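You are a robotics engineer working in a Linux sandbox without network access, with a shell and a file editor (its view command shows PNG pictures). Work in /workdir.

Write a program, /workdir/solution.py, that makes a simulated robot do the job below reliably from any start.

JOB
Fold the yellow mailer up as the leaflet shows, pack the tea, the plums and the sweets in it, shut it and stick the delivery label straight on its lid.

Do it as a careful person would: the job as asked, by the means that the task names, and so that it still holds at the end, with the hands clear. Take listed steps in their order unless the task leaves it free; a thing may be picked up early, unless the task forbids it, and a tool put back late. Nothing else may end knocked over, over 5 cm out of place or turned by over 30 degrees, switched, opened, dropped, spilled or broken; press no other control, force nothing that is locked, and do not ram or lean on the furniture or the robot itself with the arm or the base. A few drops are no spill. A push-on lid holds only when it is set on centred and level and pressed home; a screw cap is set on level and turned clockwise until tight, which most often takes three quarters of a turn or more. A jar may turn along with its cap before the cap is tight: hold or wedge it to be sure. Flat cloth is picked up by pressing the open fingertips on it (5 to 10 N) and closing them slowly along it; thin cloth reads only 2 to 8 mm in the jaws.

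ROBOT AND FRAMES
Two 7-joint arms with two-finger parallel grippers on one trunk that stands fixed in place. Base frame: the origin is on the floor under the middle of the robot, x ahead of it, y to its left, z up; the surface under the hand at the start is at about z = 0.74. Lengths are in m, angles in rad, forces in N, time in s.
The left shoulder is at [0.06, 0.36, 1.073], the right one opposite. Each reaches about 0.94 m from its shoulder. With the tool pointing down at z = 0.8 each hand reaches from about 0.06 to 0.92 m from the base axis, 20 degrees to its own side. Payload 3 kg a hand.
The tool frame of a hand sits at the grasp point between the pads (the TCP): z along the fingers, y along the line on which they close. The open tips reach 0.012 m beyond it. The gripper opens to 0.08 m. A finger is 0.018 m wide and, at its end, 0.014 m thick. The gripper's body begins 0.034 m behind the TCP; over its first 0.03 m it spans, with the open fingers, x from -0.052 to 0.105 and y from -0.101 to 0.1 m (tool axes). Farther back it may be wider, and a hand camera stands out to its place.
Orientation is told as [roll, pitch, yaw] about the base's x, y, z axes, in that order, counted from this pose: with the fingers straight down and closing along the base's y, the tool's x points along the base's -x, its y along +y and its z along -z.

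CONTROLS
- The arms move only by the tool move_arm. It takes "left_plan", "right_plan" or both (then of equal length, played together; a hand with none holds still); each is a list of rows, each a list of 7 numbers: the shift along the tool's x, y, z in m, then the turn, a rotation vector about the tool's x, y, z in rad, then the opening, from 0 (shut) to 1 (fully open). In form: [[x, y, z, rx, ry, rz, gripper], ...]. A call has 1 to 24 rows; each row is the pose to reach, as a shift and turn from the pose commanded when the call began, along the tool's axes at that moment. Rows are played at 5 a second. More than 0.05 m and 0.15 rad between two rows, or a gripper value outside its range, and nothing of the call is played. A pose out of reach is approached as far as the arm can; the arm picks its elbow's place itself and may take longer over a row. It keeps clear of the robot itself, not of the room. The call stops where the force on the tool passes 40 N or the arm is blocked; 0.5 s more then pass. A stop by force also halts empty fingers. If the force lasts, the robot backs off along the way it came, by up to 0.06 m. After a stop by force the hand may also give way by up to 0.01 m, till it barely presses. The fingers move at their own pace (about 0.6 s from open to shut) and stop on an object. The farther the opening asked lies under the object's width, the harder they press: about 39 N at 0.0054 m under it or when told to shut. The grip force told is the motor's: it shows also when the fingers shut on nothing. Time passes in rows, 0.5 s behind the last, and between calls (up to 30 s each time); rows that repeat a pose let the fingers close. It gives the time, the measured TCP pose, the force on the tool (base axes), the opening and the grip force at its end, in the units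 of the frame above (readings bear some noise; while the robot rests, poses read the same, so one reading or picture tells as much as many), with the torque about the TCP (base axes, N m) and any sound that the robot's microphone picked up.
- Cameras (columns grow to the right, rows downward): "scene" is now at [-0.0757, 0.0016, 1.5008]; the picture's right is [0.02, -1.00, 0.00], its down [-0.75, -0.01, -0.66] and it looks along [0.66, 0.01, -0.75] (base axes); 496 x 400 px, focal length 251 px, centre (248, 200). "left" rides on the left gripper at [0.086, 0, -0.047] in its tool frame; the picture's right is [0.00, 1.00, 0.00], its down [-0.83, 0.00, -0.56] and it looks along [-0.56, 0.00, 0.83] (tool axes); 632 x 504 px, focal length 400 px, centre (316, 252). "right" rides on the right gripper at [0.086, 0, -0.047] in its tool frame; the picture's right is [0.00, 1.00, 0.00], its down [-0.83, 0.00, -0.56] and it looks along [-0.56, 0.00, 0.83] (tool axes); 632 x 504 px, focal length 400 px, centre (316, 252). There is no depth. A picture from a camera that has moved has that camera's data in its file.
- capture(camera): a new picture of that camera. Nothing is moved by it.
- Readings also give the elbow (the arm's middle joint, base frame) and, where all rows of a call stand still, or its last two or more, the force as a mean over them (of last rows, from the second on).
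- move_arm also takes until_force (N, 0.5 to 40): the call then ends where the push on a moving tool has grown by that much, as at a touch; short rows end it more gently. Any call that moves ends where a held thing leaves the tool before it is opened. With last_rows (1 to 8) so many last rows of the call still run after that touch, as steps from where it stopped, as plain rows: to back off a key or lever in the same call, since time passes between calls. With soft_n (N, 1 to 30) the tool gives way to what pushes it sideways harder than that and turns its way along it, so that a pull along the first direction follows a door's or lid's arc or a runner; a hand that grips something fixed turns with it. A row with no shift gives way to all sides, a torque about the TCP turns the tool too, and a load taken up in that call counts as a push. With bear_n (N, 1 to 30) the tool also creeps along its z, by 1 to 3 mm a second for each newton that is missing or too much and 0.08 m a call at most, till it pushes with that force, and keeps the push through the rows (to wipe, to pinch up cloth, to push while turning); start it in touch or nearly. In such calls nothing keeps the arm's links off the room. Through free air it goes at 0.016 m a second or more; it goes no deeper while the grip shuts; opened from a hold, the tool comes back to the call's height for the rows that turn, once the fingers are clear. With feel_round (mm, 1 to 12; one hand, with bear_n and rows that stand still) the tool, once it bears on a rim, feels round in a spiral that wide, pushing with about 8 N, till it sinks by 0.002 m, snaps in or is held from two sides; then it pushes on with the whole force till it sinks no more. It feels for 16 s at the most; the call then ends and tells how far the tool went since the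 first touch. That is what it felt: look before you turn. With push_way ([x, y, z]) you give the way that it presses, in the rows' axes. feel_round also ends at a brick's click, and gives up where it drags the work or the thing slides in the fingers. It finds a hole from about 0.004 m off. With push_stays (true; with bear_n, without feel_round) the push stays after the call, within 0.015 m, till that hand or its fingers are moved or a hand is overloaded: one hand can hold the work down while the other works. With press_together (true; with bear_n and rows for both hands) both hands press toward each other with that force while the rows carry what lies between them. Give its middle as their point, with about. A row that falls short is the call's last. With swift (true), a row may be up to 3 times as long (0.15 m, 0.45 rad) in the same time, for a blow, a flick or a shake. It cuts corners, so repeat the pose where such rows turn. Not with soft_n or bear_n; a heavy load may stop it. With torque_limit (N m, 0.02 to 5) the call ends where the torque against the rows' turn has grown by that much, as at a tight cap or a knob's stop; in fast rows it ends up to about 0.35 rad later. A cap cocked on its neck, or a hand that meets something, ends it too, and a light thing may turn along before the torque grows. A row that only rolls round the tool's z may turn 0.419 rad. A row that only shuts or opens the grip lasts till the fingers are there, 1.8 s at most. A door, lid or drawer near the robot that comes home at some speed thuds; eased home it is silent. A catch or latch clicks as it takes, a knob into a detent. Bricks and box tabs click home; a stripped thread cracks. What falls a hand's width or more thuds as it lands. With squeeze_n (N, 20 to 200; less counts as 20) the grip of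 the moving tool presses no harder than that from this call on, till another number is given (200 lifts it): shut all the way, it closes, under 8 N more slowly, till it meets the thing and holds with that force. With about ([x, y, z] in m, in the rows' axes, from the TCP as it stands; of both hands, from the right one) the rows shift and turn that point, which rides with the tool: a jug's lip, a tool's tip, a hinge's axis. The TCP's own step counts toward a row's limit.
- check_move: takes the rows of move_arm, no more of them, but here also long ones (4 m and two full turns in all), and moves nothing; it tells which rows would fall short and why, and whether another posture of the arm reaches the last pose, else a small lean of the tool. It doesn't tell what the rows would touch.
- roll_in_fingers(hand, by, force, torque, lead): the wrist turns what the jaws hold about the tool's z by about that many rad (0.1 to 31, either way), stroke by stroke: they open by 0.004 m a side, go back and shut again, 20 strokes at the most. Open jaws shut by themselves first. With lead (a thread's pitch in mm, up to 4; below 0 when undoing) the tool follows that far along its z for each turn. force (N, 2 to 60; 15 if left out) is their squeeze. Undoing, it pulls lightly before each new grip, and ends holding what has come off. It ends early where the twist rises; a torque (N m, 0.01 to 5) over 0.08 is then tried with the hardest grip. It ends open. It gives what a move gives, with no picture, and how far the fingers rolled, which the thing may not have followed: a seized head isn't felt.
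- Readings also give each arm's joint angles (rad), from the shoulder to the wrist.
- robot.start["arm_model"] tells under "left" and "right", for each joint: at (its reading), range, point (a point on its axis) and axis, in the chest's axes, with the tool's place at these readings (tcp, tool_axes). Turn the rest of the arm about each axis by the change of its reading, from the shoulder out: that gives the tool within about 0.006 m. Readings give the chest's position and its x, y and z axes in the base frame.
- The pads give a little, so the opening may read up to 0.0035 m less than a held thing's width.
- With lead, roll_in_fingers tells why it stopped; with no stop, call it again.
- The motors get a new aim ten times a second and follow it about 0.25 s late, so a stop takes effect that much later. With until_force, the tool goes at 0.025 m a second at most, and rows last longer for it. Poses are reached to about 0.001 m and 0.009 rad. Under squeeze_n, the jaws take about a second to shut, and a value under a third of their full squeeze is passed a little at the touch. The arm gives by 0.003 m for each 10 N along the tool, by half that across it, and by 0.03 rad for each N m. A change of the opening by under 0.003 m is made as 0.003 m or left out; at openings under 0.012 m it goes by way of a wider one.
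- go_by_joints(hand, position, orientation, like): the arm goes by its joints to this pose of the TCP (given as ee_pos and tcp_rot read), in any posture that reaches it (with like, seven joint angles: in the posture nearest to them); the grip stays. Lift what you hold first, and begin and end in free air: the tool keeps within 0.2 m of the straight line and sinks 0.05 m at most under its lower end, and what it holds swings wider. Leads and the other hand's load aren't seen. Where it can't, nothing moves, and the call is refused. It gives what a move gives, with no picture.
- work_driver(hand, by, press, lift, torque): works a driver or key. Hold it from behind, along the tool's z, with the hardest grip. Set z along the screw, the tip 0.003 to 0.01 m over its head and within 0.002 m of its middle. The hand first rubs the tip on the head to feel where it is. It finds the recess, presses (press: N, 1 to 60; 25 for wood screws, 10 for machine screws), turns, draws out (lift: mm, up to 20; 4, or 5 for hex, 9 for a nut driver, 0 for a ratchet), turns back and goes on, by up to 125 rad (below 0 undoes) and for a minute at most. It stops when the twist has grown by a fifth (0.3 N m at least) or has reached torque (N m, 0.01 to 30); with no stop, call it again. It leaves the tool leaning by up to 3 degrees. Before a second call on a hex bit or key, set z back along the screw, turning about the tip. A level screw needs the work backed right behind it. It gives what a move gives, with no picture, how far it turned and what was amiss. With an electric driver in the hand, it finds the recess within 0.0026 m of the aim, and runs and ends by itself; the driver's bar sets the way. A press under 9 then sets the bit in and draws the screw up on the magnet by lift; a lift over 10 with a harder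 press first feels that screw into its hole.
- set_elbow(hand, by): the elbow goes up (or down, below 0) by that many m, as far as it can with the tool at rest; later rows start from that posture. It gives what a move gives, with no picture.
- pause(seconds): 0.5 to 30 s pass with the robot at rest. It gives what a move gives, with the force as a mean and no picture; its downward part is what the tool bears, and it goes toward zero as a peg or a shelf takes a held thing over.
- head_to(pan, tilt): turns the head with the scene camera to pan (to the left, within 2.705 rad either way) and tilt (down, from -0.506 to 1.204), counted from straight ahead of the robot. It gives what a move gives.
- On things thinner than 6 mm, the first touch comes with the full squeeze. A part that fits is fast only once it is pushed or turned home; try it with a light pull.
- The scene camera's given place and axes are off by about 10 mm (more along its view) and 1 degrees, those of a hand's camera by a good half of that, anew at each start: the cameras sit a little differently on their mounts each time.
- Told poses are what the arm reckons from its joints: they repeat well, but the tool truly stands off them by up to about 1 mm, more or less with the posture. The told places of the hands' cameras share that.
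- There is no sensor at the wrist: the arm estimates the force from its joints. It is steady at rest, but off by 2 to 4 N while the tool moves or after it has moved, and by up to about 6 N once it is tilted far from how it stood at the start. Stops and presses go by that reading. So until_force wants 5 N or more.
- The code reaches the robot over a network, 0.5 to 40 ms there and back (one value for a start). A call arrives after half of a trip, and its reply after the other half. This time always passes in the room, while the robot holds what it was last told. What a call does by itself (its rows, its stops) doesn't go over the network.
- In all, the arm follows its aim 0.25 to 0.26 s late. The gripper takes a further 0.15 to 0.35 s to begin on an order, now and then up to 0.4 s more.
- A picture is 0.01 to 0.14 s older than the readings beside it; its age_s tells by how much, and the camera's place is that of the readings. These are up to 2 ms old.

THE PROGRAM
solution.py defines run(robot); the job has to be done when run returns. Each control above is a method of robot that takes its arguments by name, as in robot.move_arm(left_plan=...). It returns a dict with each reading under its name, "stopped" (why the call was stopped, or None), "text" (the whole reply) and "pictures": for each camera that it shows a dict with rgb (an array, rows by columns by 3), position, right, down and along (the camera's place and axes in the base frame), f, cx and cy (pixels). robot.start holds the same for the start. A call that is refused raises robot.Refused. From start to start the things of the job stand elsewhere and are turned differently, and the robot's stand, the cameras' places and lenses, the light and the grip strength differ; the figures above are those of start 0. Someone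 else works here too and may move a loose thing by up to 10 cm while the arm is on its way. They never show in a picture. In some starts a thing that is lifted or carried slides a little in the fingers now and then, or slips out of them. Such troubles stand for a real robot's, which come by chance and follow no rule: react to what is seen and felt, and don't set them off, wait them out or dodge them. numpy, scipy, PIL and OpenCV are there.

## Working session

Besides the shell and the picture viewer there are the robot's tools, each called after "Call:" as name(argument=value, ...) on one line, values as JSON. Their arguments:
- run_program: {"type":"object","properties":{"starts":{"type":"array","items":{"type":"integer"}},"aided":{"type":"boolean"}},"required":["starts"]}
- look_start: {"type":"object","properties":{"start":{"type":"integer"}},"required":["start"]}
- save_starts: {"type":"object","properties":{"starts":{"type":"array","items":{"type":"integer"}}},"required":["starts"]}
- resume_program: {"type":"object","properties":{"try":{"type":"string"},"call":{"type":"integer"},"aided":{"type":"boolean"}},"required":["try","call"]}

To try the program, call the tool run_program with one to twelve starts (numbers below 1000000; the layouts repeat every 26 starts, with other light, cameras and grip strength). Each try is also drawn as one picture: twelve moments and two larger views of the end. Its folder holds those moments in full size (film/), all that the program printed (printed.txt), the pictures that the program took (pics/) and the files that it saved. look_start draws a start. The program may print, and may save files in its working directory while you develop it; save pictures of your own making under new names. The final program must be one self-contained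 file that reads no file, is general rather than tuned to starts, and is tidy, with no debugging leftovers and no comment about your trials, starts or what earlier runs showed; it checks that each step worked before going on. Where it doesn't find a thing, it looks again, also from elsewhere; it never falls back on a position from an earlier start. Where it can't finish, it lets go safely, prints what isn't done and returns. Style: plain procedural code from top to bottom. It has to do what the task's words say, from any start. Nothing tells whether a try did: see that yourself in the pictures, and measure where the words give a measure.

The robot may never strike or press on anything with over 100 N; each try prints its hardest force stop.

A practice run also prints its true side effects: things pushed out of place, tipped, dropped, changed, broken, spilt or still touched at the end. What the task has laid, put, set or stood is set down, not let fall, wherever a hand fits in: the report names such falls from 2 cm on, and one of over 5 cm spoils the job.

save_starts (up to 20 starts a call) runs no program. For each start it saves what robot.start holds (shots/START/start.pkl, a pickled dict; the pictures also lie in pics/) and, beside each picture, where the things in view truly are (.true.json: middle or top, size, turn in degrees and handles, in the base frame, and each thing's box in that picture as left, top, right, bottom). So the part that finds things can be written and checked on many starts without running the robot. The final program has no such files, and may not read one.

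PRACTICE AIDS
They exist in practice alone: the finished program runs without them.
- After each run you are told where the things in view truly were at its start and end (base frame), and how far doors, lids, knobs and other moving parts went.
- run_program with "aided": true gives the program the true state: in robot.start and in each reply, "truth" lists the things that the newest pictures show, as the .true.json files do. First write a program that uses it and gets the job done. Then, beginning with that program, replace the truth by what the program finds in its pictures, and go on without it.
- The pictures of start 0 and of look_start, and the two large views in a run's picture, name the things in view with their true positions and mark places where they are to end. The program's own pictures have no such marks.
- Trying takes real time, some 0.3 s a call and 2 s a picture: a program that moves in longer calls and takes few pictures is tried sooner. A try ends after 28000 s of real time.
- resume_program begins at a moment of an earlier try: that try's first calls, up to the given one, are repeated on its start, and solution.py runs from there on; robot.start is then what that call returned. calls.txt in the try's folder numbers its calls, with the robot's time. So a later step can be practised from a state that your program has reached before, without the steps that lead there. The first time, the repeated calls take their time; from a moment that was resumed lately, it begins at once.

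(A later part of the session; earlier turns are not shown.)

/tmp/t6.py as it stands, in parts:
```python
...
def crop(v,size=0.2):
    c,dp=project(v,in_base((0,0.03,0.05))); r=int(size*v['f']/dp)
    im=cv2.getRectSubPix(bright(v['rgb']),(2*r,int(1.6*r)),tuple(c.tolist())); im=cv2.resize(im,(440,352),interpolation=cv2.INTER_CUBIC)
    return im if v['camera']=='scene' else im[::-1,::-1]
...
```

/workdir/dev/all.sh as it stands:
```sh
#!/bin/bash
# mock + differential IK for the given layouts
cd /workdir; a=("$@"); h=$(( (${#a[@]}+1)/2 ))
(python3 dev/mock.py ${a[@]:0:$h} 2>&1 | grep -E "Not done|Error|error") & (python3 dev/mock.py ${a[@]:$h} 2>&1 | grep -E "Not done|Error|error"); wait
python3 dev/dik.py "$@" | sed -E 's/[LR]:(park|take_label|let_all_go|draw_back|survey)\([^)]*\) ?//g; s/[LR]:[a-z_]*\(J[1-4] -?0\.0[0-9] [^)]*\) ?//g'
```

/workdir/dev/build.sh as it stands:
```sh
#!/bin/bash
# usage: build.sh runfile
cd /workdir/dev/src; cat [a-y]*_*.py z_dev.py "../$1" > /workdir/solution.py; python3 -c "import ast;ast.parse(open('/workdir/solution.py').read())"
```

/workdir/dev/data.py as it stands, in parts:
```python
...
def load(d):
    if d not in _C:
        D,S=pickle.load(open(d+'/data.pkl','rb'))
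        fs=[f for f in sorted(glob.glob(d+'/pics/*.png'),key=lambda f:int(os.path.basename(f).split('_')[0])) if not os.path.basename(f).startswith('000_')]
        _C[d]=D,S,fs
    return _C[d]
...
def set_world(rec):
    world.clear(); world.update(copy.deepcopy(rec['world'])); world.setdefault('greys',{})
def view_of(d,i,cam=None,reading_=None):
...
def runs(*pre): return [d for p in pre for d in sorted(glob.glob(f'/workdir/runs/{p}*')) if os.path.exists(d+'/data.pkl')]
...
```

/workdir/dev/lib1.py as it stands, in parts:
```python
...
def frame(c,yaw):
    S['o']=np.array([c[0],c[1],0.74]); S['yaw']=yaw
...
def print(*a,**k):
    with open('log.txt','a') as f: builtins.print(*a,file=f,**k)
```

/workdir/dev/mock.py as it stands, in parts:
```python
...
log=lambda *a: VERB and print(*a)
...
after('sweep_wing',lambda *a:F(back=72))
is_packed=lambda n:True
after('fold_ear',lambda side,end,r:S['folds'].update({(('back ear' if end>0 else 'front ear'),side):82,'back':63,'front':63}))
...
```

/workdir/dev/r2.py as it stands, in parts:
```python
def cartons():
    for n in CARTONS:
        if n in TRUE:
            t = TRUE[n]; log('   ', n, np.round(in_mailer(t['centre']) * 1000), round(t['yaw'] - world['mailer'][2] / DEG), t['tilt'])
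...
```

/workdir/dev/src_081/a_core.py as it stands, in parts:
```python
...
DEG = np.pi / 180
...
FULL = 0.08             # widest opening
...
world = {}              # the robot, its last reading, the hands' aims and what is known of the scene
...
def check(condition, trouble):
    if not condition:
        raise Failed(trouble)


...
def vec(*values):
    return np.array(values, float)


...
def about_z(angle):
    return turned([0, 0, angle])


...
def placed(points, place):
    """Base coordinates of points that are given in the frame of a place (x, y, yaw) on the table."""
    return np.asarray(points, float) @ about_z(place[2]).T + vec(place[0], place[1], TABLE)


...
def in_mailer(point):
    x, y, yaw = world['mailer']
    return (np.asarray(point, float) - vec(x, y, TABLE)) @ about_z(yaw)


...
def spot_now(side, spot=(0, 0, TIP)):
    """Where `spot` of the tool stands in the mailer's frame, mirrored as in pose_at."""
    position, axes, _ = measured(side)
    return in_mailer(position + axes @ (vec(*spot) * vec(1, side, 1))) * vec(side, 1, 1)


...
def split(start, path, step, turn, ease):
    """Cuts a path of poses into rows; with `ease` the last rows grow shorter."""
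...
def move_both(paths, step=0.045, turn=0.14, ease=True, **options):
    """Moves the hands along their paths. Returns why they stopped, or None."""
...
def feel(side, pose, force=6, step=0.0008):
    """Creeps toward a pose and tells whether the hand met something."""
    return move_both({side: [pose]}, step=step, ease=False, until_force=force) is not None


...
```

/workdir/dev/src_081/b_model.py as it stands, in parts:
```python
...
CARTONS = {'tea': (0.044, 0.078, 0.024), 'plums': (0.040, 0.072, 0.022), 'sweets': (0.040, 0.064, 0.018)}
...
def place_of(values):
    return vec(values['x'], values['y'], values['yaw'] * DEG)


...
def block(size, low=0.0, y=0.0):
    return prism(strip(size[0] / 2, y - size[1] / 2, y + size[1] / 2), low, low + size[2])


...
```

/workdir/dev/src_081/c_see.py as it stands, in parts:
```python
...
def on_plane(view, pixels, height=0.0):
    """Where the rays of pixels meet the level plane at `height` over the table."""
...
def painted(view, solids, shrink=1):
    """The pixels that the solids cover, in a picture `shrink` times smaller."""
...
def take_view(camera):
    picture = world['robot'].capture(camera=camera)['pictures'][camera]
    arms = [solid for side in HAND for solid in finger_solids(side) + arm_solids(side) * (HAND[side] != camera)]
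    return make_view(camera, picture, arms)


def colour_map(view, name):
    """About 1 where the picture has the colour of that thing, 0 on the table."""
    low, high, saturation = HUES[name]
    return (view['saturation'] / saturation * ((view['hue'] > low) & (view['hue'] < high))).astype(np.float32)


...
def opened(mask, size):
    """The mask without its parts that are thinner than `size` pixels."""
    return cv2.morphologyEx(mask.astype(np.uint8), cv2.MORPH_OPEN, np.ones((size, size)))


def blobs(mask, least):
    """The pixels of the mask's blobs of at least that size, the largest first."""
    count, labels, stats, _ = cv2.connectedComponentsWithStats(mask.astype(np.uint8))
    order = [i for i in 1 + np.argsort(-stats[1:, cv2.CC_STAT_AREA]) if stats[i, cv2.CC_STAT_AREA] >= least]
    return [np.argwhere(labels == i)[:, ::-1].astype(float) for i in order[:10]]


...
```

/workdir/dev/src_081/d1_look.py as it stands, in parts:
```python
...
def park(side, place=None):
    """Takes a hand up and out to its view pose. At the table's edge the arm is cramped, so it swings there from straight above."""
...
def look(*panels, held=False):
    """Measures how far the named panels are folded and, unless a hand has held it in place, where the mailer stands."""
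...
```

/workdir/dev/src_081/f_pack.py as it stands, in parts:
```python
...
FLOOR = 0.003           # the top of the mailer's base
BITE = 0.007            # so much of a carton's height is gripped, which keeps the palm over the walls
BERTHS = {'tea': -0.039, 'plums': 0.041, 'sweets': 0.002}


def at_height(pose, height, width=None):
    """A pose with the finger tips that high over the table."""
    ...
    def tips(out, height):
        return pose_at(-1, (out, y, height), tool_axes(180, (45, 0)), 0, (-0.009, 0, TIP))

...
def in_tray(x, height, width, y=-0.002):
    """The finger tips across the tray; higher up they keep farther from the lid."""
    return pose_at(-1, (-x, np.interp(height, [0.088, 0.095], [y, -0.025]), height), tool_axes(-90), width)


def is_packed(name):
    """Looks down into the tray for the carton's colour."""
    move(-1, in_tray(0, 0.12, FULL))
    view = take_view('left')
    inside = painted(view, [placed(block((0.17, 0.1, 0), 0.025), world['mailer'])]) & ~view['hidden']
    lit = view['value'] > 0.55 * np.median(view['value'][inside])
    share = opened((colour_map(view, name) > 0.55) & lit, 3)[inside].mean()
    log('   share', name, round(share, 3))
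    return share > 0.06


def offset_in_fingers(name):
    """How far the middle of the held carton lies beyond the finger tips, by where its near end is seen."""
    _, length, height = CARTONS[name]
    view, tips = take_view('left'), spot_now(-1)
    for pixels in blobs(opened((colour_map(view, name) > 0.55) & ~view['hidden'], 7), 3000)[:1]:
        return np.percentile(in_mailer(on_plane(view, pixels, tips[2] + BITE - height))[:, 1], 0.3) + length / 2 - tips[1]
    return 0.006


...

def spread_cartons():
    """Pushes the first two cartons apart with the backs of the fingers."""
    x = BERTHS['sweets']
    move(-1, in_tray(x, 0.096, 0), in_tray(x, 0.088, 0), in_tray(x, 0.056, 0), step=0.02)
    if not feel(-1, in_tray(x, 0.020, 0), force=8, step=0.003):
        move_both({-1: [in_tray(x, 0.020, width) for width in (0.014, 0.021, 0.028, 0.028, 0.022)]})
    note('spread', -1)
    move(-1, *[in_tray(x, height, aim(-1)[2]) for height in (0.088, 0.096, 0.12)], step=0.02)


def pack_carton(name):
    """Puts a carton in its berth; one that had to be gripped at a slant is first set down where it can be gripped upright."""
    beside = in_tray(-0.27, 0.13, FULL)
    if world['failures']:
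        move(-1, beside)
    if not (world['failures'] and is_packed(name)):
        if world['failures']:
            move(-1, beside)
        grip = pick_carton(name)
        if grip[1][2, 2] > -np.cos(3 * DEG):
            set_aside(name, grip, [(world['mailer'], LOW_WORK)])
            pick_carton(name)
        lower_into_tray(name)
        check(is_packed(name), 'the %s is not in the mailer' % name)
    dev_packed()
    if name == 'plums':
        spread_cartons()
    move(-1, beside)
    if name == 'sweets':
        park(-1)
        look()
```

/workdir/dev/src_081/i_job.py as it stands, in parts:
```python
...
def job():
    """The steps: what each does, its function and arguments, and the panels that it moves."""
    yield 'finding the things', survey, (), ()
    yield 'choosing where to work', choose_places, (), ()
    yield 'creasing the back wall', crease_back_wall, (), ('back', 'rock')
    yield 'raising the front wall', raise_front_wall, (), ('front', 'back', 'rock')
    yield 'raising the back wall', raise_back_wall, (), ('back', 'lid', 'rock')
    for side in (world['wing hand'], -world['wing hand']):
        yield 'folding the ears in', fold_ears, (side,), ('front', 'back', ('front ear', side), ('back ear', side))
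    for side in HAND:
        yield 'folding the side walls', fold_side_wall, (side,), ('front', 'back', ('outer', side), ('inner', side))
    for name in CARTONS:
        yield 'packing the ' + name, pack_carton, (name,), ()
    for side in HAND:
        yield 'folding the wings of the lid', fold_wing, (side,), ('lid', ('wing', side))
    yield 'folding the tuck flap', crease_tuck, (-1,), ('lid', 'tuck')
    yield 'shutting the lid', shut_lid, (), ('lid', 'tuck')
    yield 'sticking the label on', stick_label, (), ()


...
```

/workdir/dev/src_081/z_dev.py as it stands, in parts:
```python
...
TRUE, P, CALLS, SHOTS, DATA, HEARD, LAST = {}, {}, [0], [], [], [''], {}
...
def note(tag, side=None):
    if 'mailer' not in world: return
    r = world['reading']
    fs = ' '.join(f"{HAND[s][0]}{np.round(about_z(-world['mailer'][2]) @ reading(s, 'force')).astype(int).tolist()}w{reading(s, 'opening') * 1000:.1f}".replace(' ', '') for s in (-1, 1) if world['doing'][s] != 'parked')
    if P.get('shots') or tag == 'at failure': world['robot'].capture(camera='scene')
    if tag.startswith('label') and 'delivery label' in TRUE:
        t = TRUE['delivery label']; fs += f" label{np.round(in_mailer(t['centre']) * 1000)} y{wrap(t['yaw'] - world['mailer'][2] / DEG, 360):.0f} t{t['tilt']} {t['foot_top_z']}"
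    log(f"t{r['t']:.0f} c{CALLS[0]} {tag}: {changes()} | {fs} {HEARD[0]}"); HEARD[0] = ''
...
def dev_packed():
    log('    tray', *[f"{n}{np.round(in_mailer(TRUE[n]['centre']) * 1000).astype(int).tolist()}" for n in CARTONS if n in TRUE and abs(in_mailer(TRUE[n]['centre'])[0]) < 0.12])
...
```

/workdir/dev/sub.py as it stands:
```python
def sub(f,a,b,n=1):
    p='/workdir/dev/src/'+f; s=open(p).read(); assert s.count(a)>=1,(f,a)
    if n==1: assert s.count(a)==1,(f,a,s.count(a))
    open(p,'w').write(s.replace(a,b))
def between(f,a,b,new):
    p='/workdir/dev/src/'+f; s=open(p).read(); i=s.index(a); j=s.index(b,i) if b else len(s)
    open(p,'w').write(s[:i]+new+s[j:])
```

View /tmp/tray.png

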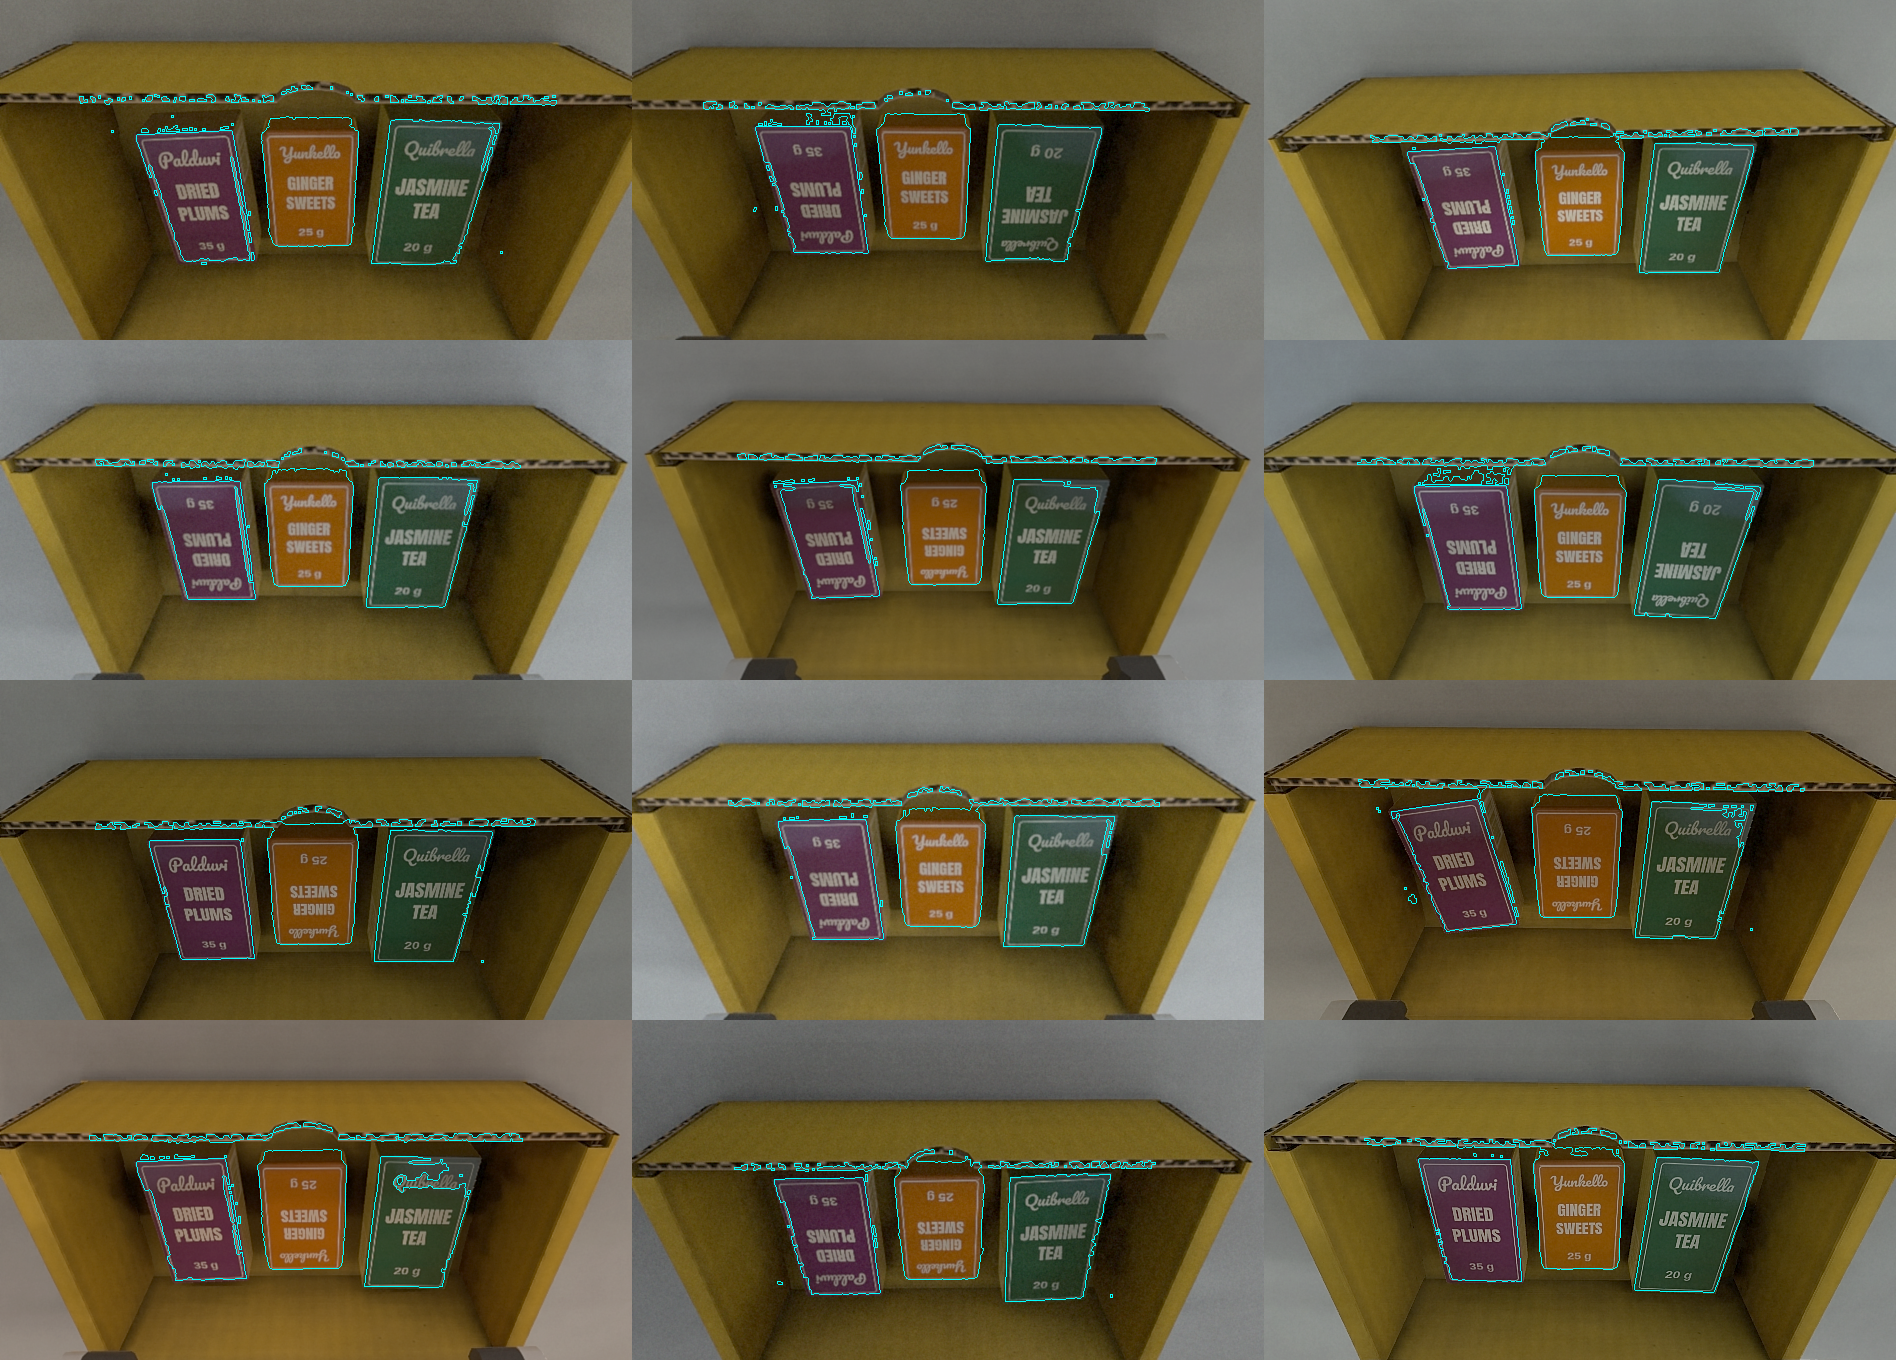

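```bash
cd /workdir; python3 - <<'E'
exec(open('dev/sub.py').read())
between('f_pack.py','def is_packed(name):','def offset_in_fingers','''def tops_in_tray():
    """Looks down into the tray. Returns, for each carton that lies in it, the points of its top in the mailer's frame."""
    move(-1, in_tray(0, 0.12, FULL))
    view = take_view('left')
    inside = painted(view, [placed(block((0.18, 0.1, 0), 0.025), world['mailer'])]) & ~view['hidden']
    lit = inside & (view['value'] > 0.55 * np.median(view['value'][inside]))
    tops = {}
    for name, (_, _, height) in CARTONS.items():
        patches = cv2.morphologyEx(opened((colour_map(view, name) > 0.55) & lit, 3), cv2.MORPH_CLOSE, np.ones((5, 5)))
        for pixels in blobs(opened(patches, 15), 0.05 * inside.sum())[:1]:
            tops[name] = in_mailer(on_plane(view, pixels, FLOOR + height))
            log('   top', name, round(len(pixels) / inside.sum(), 3), np.round(np.percentile(tops[name][:, 0], [1, 99]) * 1000))
    return tops


''')
between('f_pack.py','def spread_cartons():','def pack_carton','''def into_tray(x):
    """The way of the shut fingers from over the tray to just over the cartons."""
    return [in_tray(x, height, 0, 0.002) for height in (0.12, 0.096, 0.088, 0.05)]


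def spread_cartons():
    """Eases the first two cartons apart with the backs of the fingers."""
    x = BERTHS['sweets']
    move(-1, *into_tray(x), step=0.02)
    if not feel(-1, in_tray(x, 0.02, 0, 0.002), force=8, step=0.003):
        move_both({-1: [in_tray(x + SPREAD * sign, 0.02, 0, 0.002) for sign in (-1, -1, 1, 1, 0)]}, step=0.0025, ease=False)
    note('spread', -1)
    move(-1, *into_tray(x)[::-1], step=0.02)


''')
sub('f_pack.py',"""BERTHS = {'tea': -0.039, 'plums': 0.041, 'sweets': 0.002}
""","""BERTHS = {'tea': -0.039, 'plums': 0.041, 'sweets': 0.002}
SPREAD = 0.012          # the shut fingers go this far to each side to widen the middle berth
WING_GAP = 0.075        # beyond this x a carton may lie under a wing of the lid
""")
sub('f_pack.py',"(world['failures'] and is_packed(name))","(world['failures'] and name in tops_in_tray())")
sub('f_pack.py',"check(is_packed(name), ","check(name in tops_in_tray(), ")
between('f_pack.py',"""    move(-1, beside)
    if name == 'sweets':""",None,'''    move(-1, beside)


def draw_carton_in(middle, by):
    """Drags a carton along the tray under the finger tips."""
    x = np.clip(middle, -0.056, 0.056)
    move(-1, *into_tray(x), step=0.02)
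    check(feel(-1, in_tray(x, 0.012, 0, 0.002), step=0.0012), 'the carton was not felt')
    note('on carton', -1)
    move(-1, in_tray(x + by, spot_now(-1)[2] - 0.001, 0, 0.002), step=0.002)
    note('drawn in', -1)
    move(-1, *into_tray(x + by)[::-1], step=0.02)


def clear_side_walls():
    """Sees that all cartons are in the tray, and draws those inward that lie where a wing of the lid will come down."""
    move(-1, in_tray(-0.27, 0.13, FULL))
    for _ in range(4):
        tops = tops_in_tray()
        dev_packed()
        check(len(tops) == len(CARTONS), 'not all cartons are seen in the mailer')
        reach, middle = max((np.percentile(abs(top[:, 0]), 99), np.median(top[:, 0])) for top in tops.values())
        if reach < WING_GAP:
            break
        draw_carton_in(middle, np.sign(middle) * (WING_GAP - 0.006 - reach))
    move(-1, in_tray(-0.27, 0.13, FULL))
    park(-1)
    look()
    check(reach < WING_GAP + 0.007, 'a carton lies in the way of the lid')


''')
sub('i_job.py',"""        yield 'packing the ' + name, pack_carton, (name,), ()
""","""        yield 'packing the ' + name, pack_carton, (name,), ()
    yield 'making room for the wings of the lid', clear_side_walls, (), ()
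""")
E
sed -i "s/^is_packed=lambda n:True/tops_in_tray=lambda:(move(-1,in_tray(0,0.12,FULL)),{n:np.array([[BERTHS[n],0,0]]) for n in CARTONS})[1]/" dev/mock.py
cat > /tmp/t_tray2.py <<'E'
exec(open('/workdir/dev/data.py').read())
move=lambda *a,**k:None
for d in runs('076','078','079','080'):
    D,S,fs=load(d); out=[]
    for i,s in enumerate(S):
        if s['camera']!='left' or not s['truth']: continue
        recs=[r for r in D if r['call']<=s['call']]
        if not recs: continue
        rec=recs[-1]; set_world(rec)
        if rec['kind']=='look': world['mailer']=place_of(rec['values'])
        p=in_mailer(s['reading']['left_ee_pos'])
        if not(np.linalg.norm(p-vec(0,-0.025,0.132))<0.006 and s['reading']['left_opening']>0.07): continue
        view_of(d,i); tops=tops_in_tray()
        T={t['name']:t for t in s['truth']}; tm=T['yellow mailer']
        true={n:(vec(*T[n]['centre'])-vec(*tm['centre']))@about_z(tm['yaw']*DEG) for n in CARTONS if n in T}
        true={n:c for n,c in true.items() if abs(c[0])<0.09 and abs(c[1])<0.06}
        out.append(('ok' if set(true)==set(tops) else 'WRONG %s %s'%(list(true),list(tops))))
        if len(tops)==3: out.append(' '.join('%s%d%+.0f'%(n[0],len(t),1000*(np.percentile(abs(t[:,0]),99)-abs(true[n][0])-CARTONS[n][0]/2)) for n,t in tops.items()))
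    print(d[-11:],*out)
E
python3 /tmp/t_tray2.py
```

```text
076_start29
076_start30
076_start32 ok ok ok t9653-3 p7531-1 s9708+1
076_start42
076_start43
076_start44
076_start49
076_start50
078_start29 ok ok ok t12132-2 p7637-0 s11295+1
078_start30 ok ok ok t10774-2 p8743-1 s10080-0
078_start42 ok ok ok t10214-2 p6191-0 s10344+0
078_start43
078_start44 ok ok ok t10248-1 p5382-2 s9806-1
078_start49 ok ok ok t5253-2 p5168-2 s9296+0
078_start50 ok WRONG ['tea', 'plums'] ['tea'] ok t10503-1 p5017-4 s10020-1
079_start26 ok ok ok t5312+0 p5078-3 s9255-2
079_start28 WRONG ['tea'] [] ok ok ok ok
079_start31 ok ok ok t4693-2 p4399-3 s9166-0
079_start33 ok WRONG ['tea', 'plums'] ['tea'] ok t9161-1 p3388-5 s8902-1
079_start34 ok ok ok t11044-3 p5749-1 s10383+1
079_start36 ok ok ok t11390-3 p5874-1 s10722-0
079_start37 WRONG ['tea'] [] ok ok t5523-3 p8231-1 s10102-1
079_start43 ok ok ok
080_start26 ok ok ok t5450-2 p5239+0 s9716+1
080_start28 WRONG ['tea'] [] WRONG ['tea', 'plums'] ['tea'] ok t6181-3 p3670-4 s9102-1
080_start38 ok ok ok t9799-2 p7355-2 s10322-0
080_start40 ok ok ok t10444-1 p5771-3 s9749-2
080_start41 ok ok ok t4872-3 p6649+0 s9860+1
080_start43 ok ok ok ok t10201-3 p5158+1 s9572+2
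080_start45 ok ok ok t9949-4 p6128+0 s9742+1
080_start47 ok ok ok ok ok ok t6870-3 p5504-2 s8728-1
080_start51 ok ok ok t10971-3 p8540+1 s10262+1
```

```bash
cd /workdir; sed -i 's/lit, 3), cv2.MORPH_CLOSE, np.ones((5, 5)))/lit, 3), cv2.MORPH_CLOSE, np.ones((11, 11)))/' dev/src/f_pack.py; python3 /tmp/t_tray2.py
```

```text
076_start29
076_start30
076_start32 ok ok ok t11025-2 p8957-1 s10391+1
076_start42
076_start43
076_start44
076_start49
076_start50
078_start29 ok ok ok t13623-2 p9594-0 s11577+1
078_start30 ok ok ok t11718-2 p9880-1 s10139-0
078_start42 ok ok ok t12340-2 p9661-0 s10842+0
078_start43
078_start44 ok ok ok t11383-1 p8135-2 s10678-1
078_start49 ok ok ok t11147-1 p8525-2 s10456+0
078_start50 ok ok ok t11797-1 p8695-2 s10283-1
079_start26 ok ok ok t11005+0 p7912-3 s9773-2
079_start28 ok ok ok ok ok
079_start31 ok ok ok t9270-2 p7292-3 s9205-0
079_start33 ok ok ok t10440-1 p7399-2 s9244-1
079_start34 ok ok ok t12455-3 p9121-1 s10473+1
079_start36 ok ok ok t12366-3 p9145-1 s11026-0
079_start37 ok ok ok t11757-2 p9116-1 s11028-1
079_start43 ok ok ok
080_start26 ok ok ok t11441-3 p8108-0 s9900+1
080_start28 ok ok ok t10362-2 p7758-3 s9204-1
080_start38 ok ok ok t11491-2 p8523-1 s10398-0
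080_start40 ok ok ok t11275-0 p8807-3 s10064-2
080_start41 ok ok ok t9448-3 p8285+0 s9901+1
080_start43 ok ok ok ok t11540-4 p8471+1 s9683+2
080_start45 ok ok ok t10928-4 p8540+0 s10197+1
080_start47 ok ok ok ok ok ok t10625-2 p8537-2 s9122-1
080_start51 ok ok ok t11944-3 p9243+1 s10643+1
```

```bash
cd /workdir; cat > dev/trays.py <<'E'
# sheet of the last look into the tray and the last picture of each try: python3 dev/trays.py RUN
import glob,json,sys,os,numpy as np
from PIL import Image,ImageDraw
ds=sorted(glob.glob(f'/workdir/runs/{sys.argv[1]}_*'))
W,H=316,252
im=Image.new('RGB',(W*6,H*((len(ds)+2)//3)))
for k,d in enumerate(ds):
    fs=sorted(glob.glob(d+'/pics/*_left.png'),key=lambda f:int(os.path.basename(f).split('_')[0]))
    tray=[f for f in fs if abs(json.load(open(f[:-4]+'.json'))['position'][2]-0.919)<0.002]
    for j,f in enumerate([tray[-1] if tray else fs[0],fs[-1]]):
        p=Image.open(f).convert('RGB')
        if j: p=p.crop((158,130,474,382+60)).resize((W,H))
        p=Image.fromarray((255*(np.array(p.resize((W,H)))/255.)**0.7).astype(np.uint8))
        ImageDraw.Draw(p).text((4,4),d.split('_')[-1],fill=(255,0,0)); im.paste(p,((k%3*2+j)*W,k//3*H))
im.save('/tmp/trays.png')
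E
python3 dev/trays.py 081; dev/all.sh 0 2 5 7 20 23 2>&1 | tail -12 | cut -c1-220
```

```text
0 
2 
5 
7 
20 
23 L:move_in_stages(J5 -0.43 J5=-2.8)
```

View /tmp/trays.png

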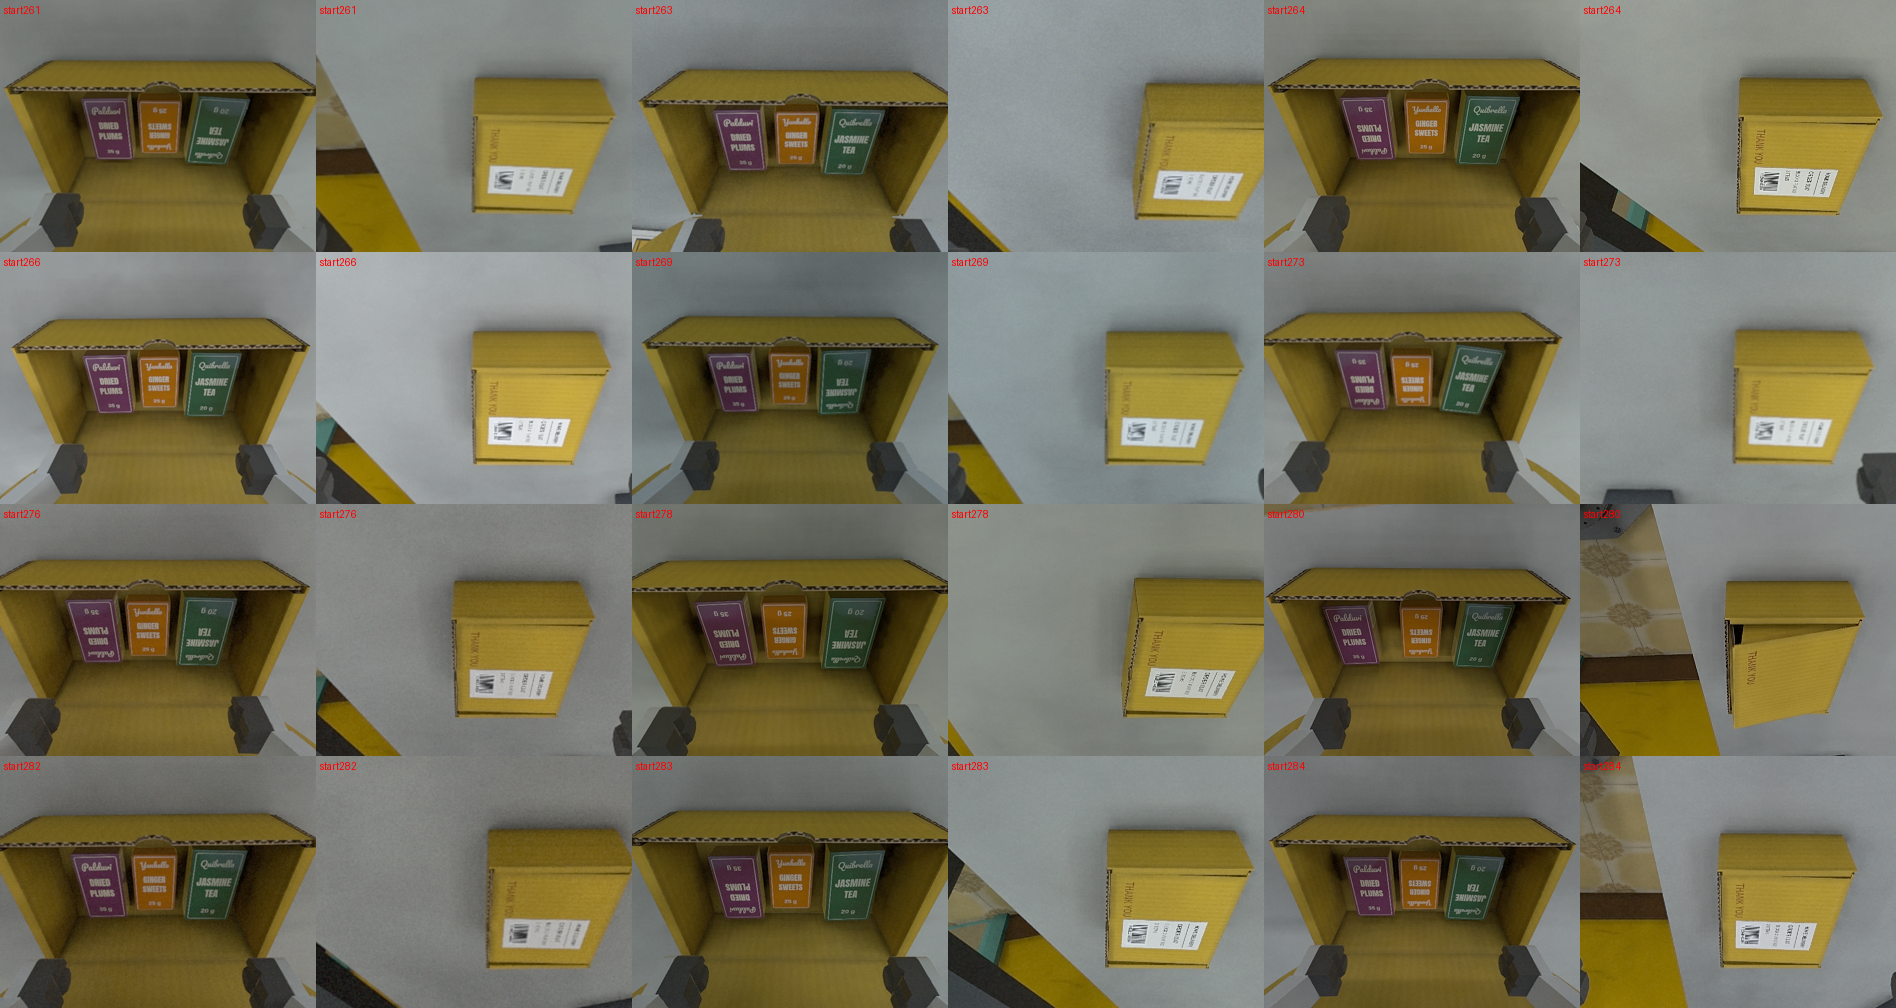

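```bash
cd /workdir; python3 - <<'E'
import json
L=json.load(open('dev/layouts.json'))
wide={n:[round(v,3) for v in L[str(n)]['m'][:2]] for n in (0,7,11,15)}
open('dev/r12.py','w').write(f'''WIDE = {list(wide.values())}
_spread = spread_cartons
def spread_cartons():
    global SPREAD
    if any(np.linalg.norm(vec(*w) - FIRST[0]) < 0.004 for w in WIDE): SPREAD = 0.027
    log('   SPREAD', SPREAD); _spread()
FIRST = []
_init = dev_init
def dev_init(robot):
    _init(robot); FIRST.append(vec(*TRUE['yellow mailer']['centre'][:2]))
''')
E
cat dev/r12.py; dev/build.sh r12.py
```

```text
WIDE = [[0.602, 0.081], [0.483, -0.07], [0.477, 0.037], [0.609, -0.11]]
_spread = spread_cartons
def spread_cartons():
    global SPREAD
    if any(np.linalg.norm(vec(*w) - FIRST[0]) < 0.004 for w in WIDE): SPREAD = 0.027
    log('   SPREAD', SPREAD); _spread()
FIRST = []
_init = dev_init
def dev_init(robot):
    _init(robot); FIRST.append(vec(*TRUE['yellow mailer']['centre'][:2]))
```

Call:
run_program(starts=[520,522,525,527,528,530,531,532,534,535,537,539], aided=true)

```text
start 520: the program ran to its end; ended at 1029 s after 561 calls; force stops 0; side effects: none; picture: runs/083_start520/film.png
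truly, at the start (base frame, m): yellow mailer middle [0.602, 0.082, 0.741], turned -40.0 degrees; tea middle [0.652, 0.499, 0.752], turned 5.0 degrees; yellow mailer inside top [0.604, 0.085, 0.743], turned -40.0 degrees; plums middle [0.503, 0.359, 0.751], turned -106.0 degrees; sweets middle [0.635, 0.401, 0.749], turned -31.0 degrees; delivery label middle [0.485, -0.379, 0.815], turned -95.0 degrees; yellow mailer right front ear middle [0.639, -0.062, 0.741], turned to -0.0 degrees (shut 90.0, open 0.0); yellow mailer front wall middle [0.546, 0.014, 0.741], turned to 0.0 degrees (shut 90.0, open 0.0); yellow mailer left inner wall middle [0.451, 0.208, 0.741], turned to 0.0 degrees (shut 90.0, open 0.0); yellow mailer left back ear middle [0.565, 0.225, 0.741], turned to 0.0 degrees (shut 90.0, open 0.0); yellow mailer left lid wing middle [0.63, 0.286, 0.741], turned to 0.0 degrees (shut 90.0, open 0.0); yellow mailer left wall top middle [0.477, 0.186, 0.741], turned to 0.0 degrees (shut 90.0, open 0.0); yellow mailer right outer wall middle [0.701, -0.001, 0.741], turned to -0.0 degrees (shut 90.0, open 0.0); yellow mailer left outer wall middle [0.503, 0.165, 0.741], turned to -0.0 degrees (shut 90.0, open 0.0); yellow mailer left front ear middle [0.454, 0.093, 0.741], turned to -0.0 degrees (shut 90.0, open 0.0); yellow mailer right wall top middle [0.727, -0.023, 0.741], turned to 0.0 degrees (shut 90.0, open 0.0)
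truly, at the end (base frame, m): delivery label middle [0.559, 0.099, 0.802], turned -86.0 degrees; yellow mailer right wall top middle [0.566, 0.021, 0.802], turned to 92.7 degrees (shut 90.0, open 0.0); yellow mailer left wall top middle [0.552, 0.211, 0.802], turned to 91.2 degrees (shut 90.0, open 0.0); yellow mailer right outer wall middle [0.566, 0.018, 0.772], turned to 89.6 degrees (shut 90.0, open 0.0); yellow mailer left outer wall middle [0.552, 0.215, 0.772], turned to 89.6 degrees (shut 90.0, open 0.0); yellow mailer right lid wing middle [0.566, 0.031, 0.778], turned to 92.9 degrees (shut 90.0, open 0.0); yellow mailer left lid wing middle [0.554, 0.202, 0.778], turned to 92.1 degrees (shut 90.0, open 0.0); yellow mailer right inner wall middle [0.565, 0.025, 0.772], turned to 86.6 degrees (shut 90.0, open 0.0); yellow mailer left inner wall middle [0.552, 0.208, 0.772], turned to 88.1 degrees (shut 90.0, open 0.0); yellow mailer lid middle [0.559, 0.116, 0.8], turned to 91.5 degrees (shut 90.0, open 0.0); yellow mailer front wall middle [0.501, 0.112, 0.772], turned to 89.4 degrees (shut 90.0, open 0.0); yellow mailer tuck flap middle [0.504, 0.113, 0.771], turned to 88.1 degrees (shut 90.0, open 0.0); label feeder middle [0.528, -0.382, 0.777], turned -95.0 degrees; yellow mailer back wall middle [0.616, 0.12, 0.772], turned to 90.9 degrees (shut 90.0, open 0.0)
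truly, parts that move: yellow mailer right front ear turns from 90 (shut) to 0 (open) degrees: -0 at the start, -0 to 161.2 on the way, 89.5 at the end; yellow mailer front wall turns from 90 (shut) to 0 (open) degrees: 0 at the start, 0 to 130.3 on the way, 89.4 at the end; yellow mailer left inner wall turns from 90 (shut) to 0 (open) degrees: 0 at the start, 0 to 140.5 on the way, 88.1 at the end; yellow mailer left back ear turns from 90 (shut) to 0 (open) degrees: 0 at the start, 0 to 161.5 on the way, 89.7 at the end; yellow mailer left lid wing turns from 90 (shut) to 0 (open) degrees: 0 at the start, 0 to 164.4 on the way, 92.1 at the end; yellow mailer left wall top turns from 90 (shut) to 0 (open) degrees: 0 at the start, -0.3 to 92.7 on the way, 91.2 at the end; yellow mailer right outer wall turns from 90 (shut) to 0 (open) degrees: -0 at the start, -0.8 to 90.6 on the way, 89.6 at the end; yellow mailer left outer wall turns from 90 (shut) to 0 (open) degrees: -0 at the start, -0 to 90.5 on the way, 89.6 at the end
The mailer is folded, packed, shut and labelled.

start 522: the program ran to its end; ended at 985 s after 541 calls; force stops 0; side effects: none; picture: runs/083_start522/film.png
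truly, at the start (base frame, m): yellow mailer middle [0.528, -0.043, 0.741], turned -104.0 degrees; tea middle [0.733, 0.33, 0.752], turned -66.0 degrees; yellow mailer inside top [0.532, -0.044, 0.743], turned -104.0 degrees; plums middle [0.501, 0.236, 0.751], turned 81.0 degrees; sweets middle [0.589, 0.349, 0.749], turned -41.0 degrees; delivery label middle [0.684, -0.313, 0.815], turned -88.0 degrees; yellow mailer right back ear middle [0.584, -0.18, 0.741], turned to 0.0 degrees (shut 90.0, open 0.0); yellow mailer right lid wing middle [0.672, -0.191, 0.741], turned to 0.0 degrees (shut 90.0, open 0.0); label feeder middle [0.726, -0.312, 0.777], turned -88.0 degrees; yellow mailer right outer wall middle [0.498, -0.168, 0.741], turned to -0.0 degrees (shut 90.0, open 0.0); yellow mailer right wall top middle [0.49, -0.201, 0.741], turned to 0.0 degrees (shut 90.0, open 0.0); yellow mailer right inner wall middle [0.482, -0.233, 0.741], turned to 0.0 degrees (shut 90.0, open 0.0); yellow mailer back wall middle [0.614, -0.064, 0.741], turned to -0.0 degrees (shut 90.0, open 0.0); yellow mailer lid middle [0.698, -0.084, 0.741], turned to -0.0 degrees (shut 90.0, open 0.0); yellow mailer tuck flap middle [0.778, -0.104, 0.741], turned to -0.0 degrees (shut 90.0, open 0.0); yellow mailer right front ear middle [0.415, -0.139, 0.741], turned to -0.0 degrees (shut 90.0, open 0.0)
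truly, at the end (base frame, m): delivery label middle [0.522, 0.064, 0.802], turned -98.0 degrees; yellow mailer right wall top middle [0.513, -0.01, 0.803], turned to 89.8 degrees (shut 90.0, open 0.0); yellow mailer left wall top middle [0.537, 0.179, 0.803], turned to 90.4 degrees (shut 90.0, open 0.0); yellow mailer left outer wall middle [0.537, 0.182, 0.772], turned to 89.5 degrees (shut 90.0, open 0.0); yellow mailer right outer wall middle [0.513, -0.014, 0.772], turned to 89.5 degrees (shut 90.0, open 0.0); yellow mailer left lid wing middle [0.537, 0.169, 0.778], turned to 92.2 degrees (shut 90.0, open 0.0); yellow mailer right lid wing middle [0.515, -0.001, 0.778], turned to 92.7 degrees (shut 90.0, open 0.0); yellow mailer right inner wall middle [0.514, -0.007, 0.773], turned to 89.5 degrees (shut 90.0, open 0.0); yellow mailer left inner wall middle [0.537, 0.175, 0.772], turned to 88.9 degrees (shut 90.0, open 0.0); yellow mailer lid middle [0.526, 0.084, 0.8], turned to 91.5 degrees (shut 90.0, open 0.0); yellow mailer front wall middle [0.468, 0.091, 0.772], turned to 89.4 degrees (shut 90.0, open 0.0); yellow mailer tuck flap middle [0.471, 0.091, 0.771], turned to 88.1 degrees (shut 90.0, open 0.0); yellow mailer back wall middle [0.582, 0.077, 0.772], turned to 90.9 degrees (shut 90.0, open 0.0); label feeder middle [0.726, -0.312, 0.777], turned -88.0 degrees
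truly, parts that move: yellow mailer right back ear turns from 90 (shut) to 0 (open) degrees: 0 at the start, 0 to 159.8 on the way, 90 at the end; yellow mailer right lid wing turns from 90 (shut) to 0 (open) degrees: 0 at the start, 0 to 164.6 on the way, 92.7 at the end; yellow mailer right outer wall turns from 90 (shut) to 0 (open) degrees: -0 at the start, -0.5 to 90.5 on the way, 89.5 at the end; yellow mailer right wall top turns from 90 (shut) to 0 (open) degrees: 0 at the start, -0.3 to 91.1 on the way, 89.8 at the end; yellow mailer right inner wall turns from 90 (shut) to 0 (open) degrees: 0 at the start, 0 to 136.2 on the way, 89.5 at the end; yellow mailer back wall turns from 90 (shut) to 0 (open) degrees: -0 at the start, -0 to 92.4 on the way, 90.9 at the end; yellow mailer lid turns from 90 (shut) to 0 (open) degrees: -0 at the start, -7 to 91.5 on the way, 91.5 at the end; yellow mailer tuck flap turns from 90 (shut) to 0 (open) degrees: -0 at the start, -0 to 114.7 on the way, 88.1 at the end
The mailer is folded, packed, shut and labelled.

start 525: the program ran to its end; ended at 909 s after 493 calls; force stops 0; side effects: none; picture: runs/083_start525/film.png
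truly, at the start (base frame, m): yellow mailer middle [0.532, 0.042, 0.741], turned -116.0 degrees; tea middle [0.606, 0.463, 0.752], turned 131.0 degrees; yellow mailer inside top [0.535, 0.041, 0.743], turned -116.0 degrees; plums middle [0.503, 0.319, 0.751], turned -164.0 degrees; sweets middle [0.664, 0.31, 0.749], turned -138.0 degrees; delivery label middle [0.741, -0.333, 0.815], turned -77.0 degrees; yellow mailer right lid wing middle [0.642, -0.132, 0.741], turned to 0.0 degrees (shut 90.0, open 0.0); yellow mailer right back ear middle [0.558, -0.104, 0.741], turned to 0.0 degrees (shut 90.0, open 0.0); yellow mailer left front ear middle [0.506, 0.188, 0.741], turned to -0.0 degrees (shut 90.0, open 0.0); yellow mailer lid middle [0.689, -0.033, 0.741], turned to -0.0 degrees (shut 90.0, open 0.0); yellow mailer tuck flap middle [0.763, -0.069, 0.741], turned to -0.0 degrees (shut 90.0, open 0.0); label feeder middle [0.783, -0.323, 0.777], turned -77.0 degrees; yellow mailer back wall middle [0.611, 0.004, 0.741], turned to -0.0 degrees (shut 90.0, open 0.0); yellow mailer left inner wall middle [0.617, 0.219, 0.741], turned to 0.0 degrees (shut 90.0, open 0.0); yellow mailer right outer wall middle [0.476, -0.074, 0.741], turned to -0.0 degrees (shut 90.0, open 0.0); yellow mailer right wall top middle [0.461, -0.104, 0.741], turned to 0.0 degrees (shut 90.0, open 0.0)
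truly, at the end (base frame, m): delivery label middle [0.505, 0.001, 0.802], turned -92.0 degrees; yellow mailer right wall top middle [0.502, -0.076, 0.802], turned to 92.4 degrees (shut 90.0, open 0.0); yellow mailer left wall top middle [0.51, 0.115, 0.803], turned to 90.2 degrees (shut 90.0, open 0.0); yellow mailer right outer wall middle [0.502, -0.079, 0.772], turned to 89.6 degrees (shut 90.0, open 0.0); yellow mailer left outer wall middle [0.51, 0.118, 0.772], turned to 89.5 degrees (shut 90.0, open 0.0); yellow mailer right lid wing middle [0.503, -0.066, 0.778], turned to 93.3 degrees (shut 90.0, open 0.0); yellow mailer left lid wing middle [0.51, 0.105, 0.778], turned to 93.4 degrees (shut 90.0, open 0.0); yellow mailer right inner wall middle [0.502, -0.072, 0.772], turned to 86.9 degrees (shut 90.0, open 0.0); yellow mailer left inner wall middle [0.51, 0.111, 0.772], turned to 89.2 degrees (shut 90.0, open 0.0); yellow mailer lid middle [0.506, 0.019, 0.8], turned to 91.5 degrees (shut 90.0, open 0.0); yellow mailer front wall middle [0.448, 0.022, 0.772], turned to 89.4 degrees (shut 90.0, open 0.0); yellow mailer tuck flap middle [0.451, 0.022, 0.771], turned to 88.1 degrees (shut 90.0, open 0.0); yellow mailer back wall middle [0.563, 0.017, 0.772], turned to 90.9 degrees (shut 90.0, open 0.0); label feeder middle [0.783, -0.323, 0.777], turned -77.0 degrees
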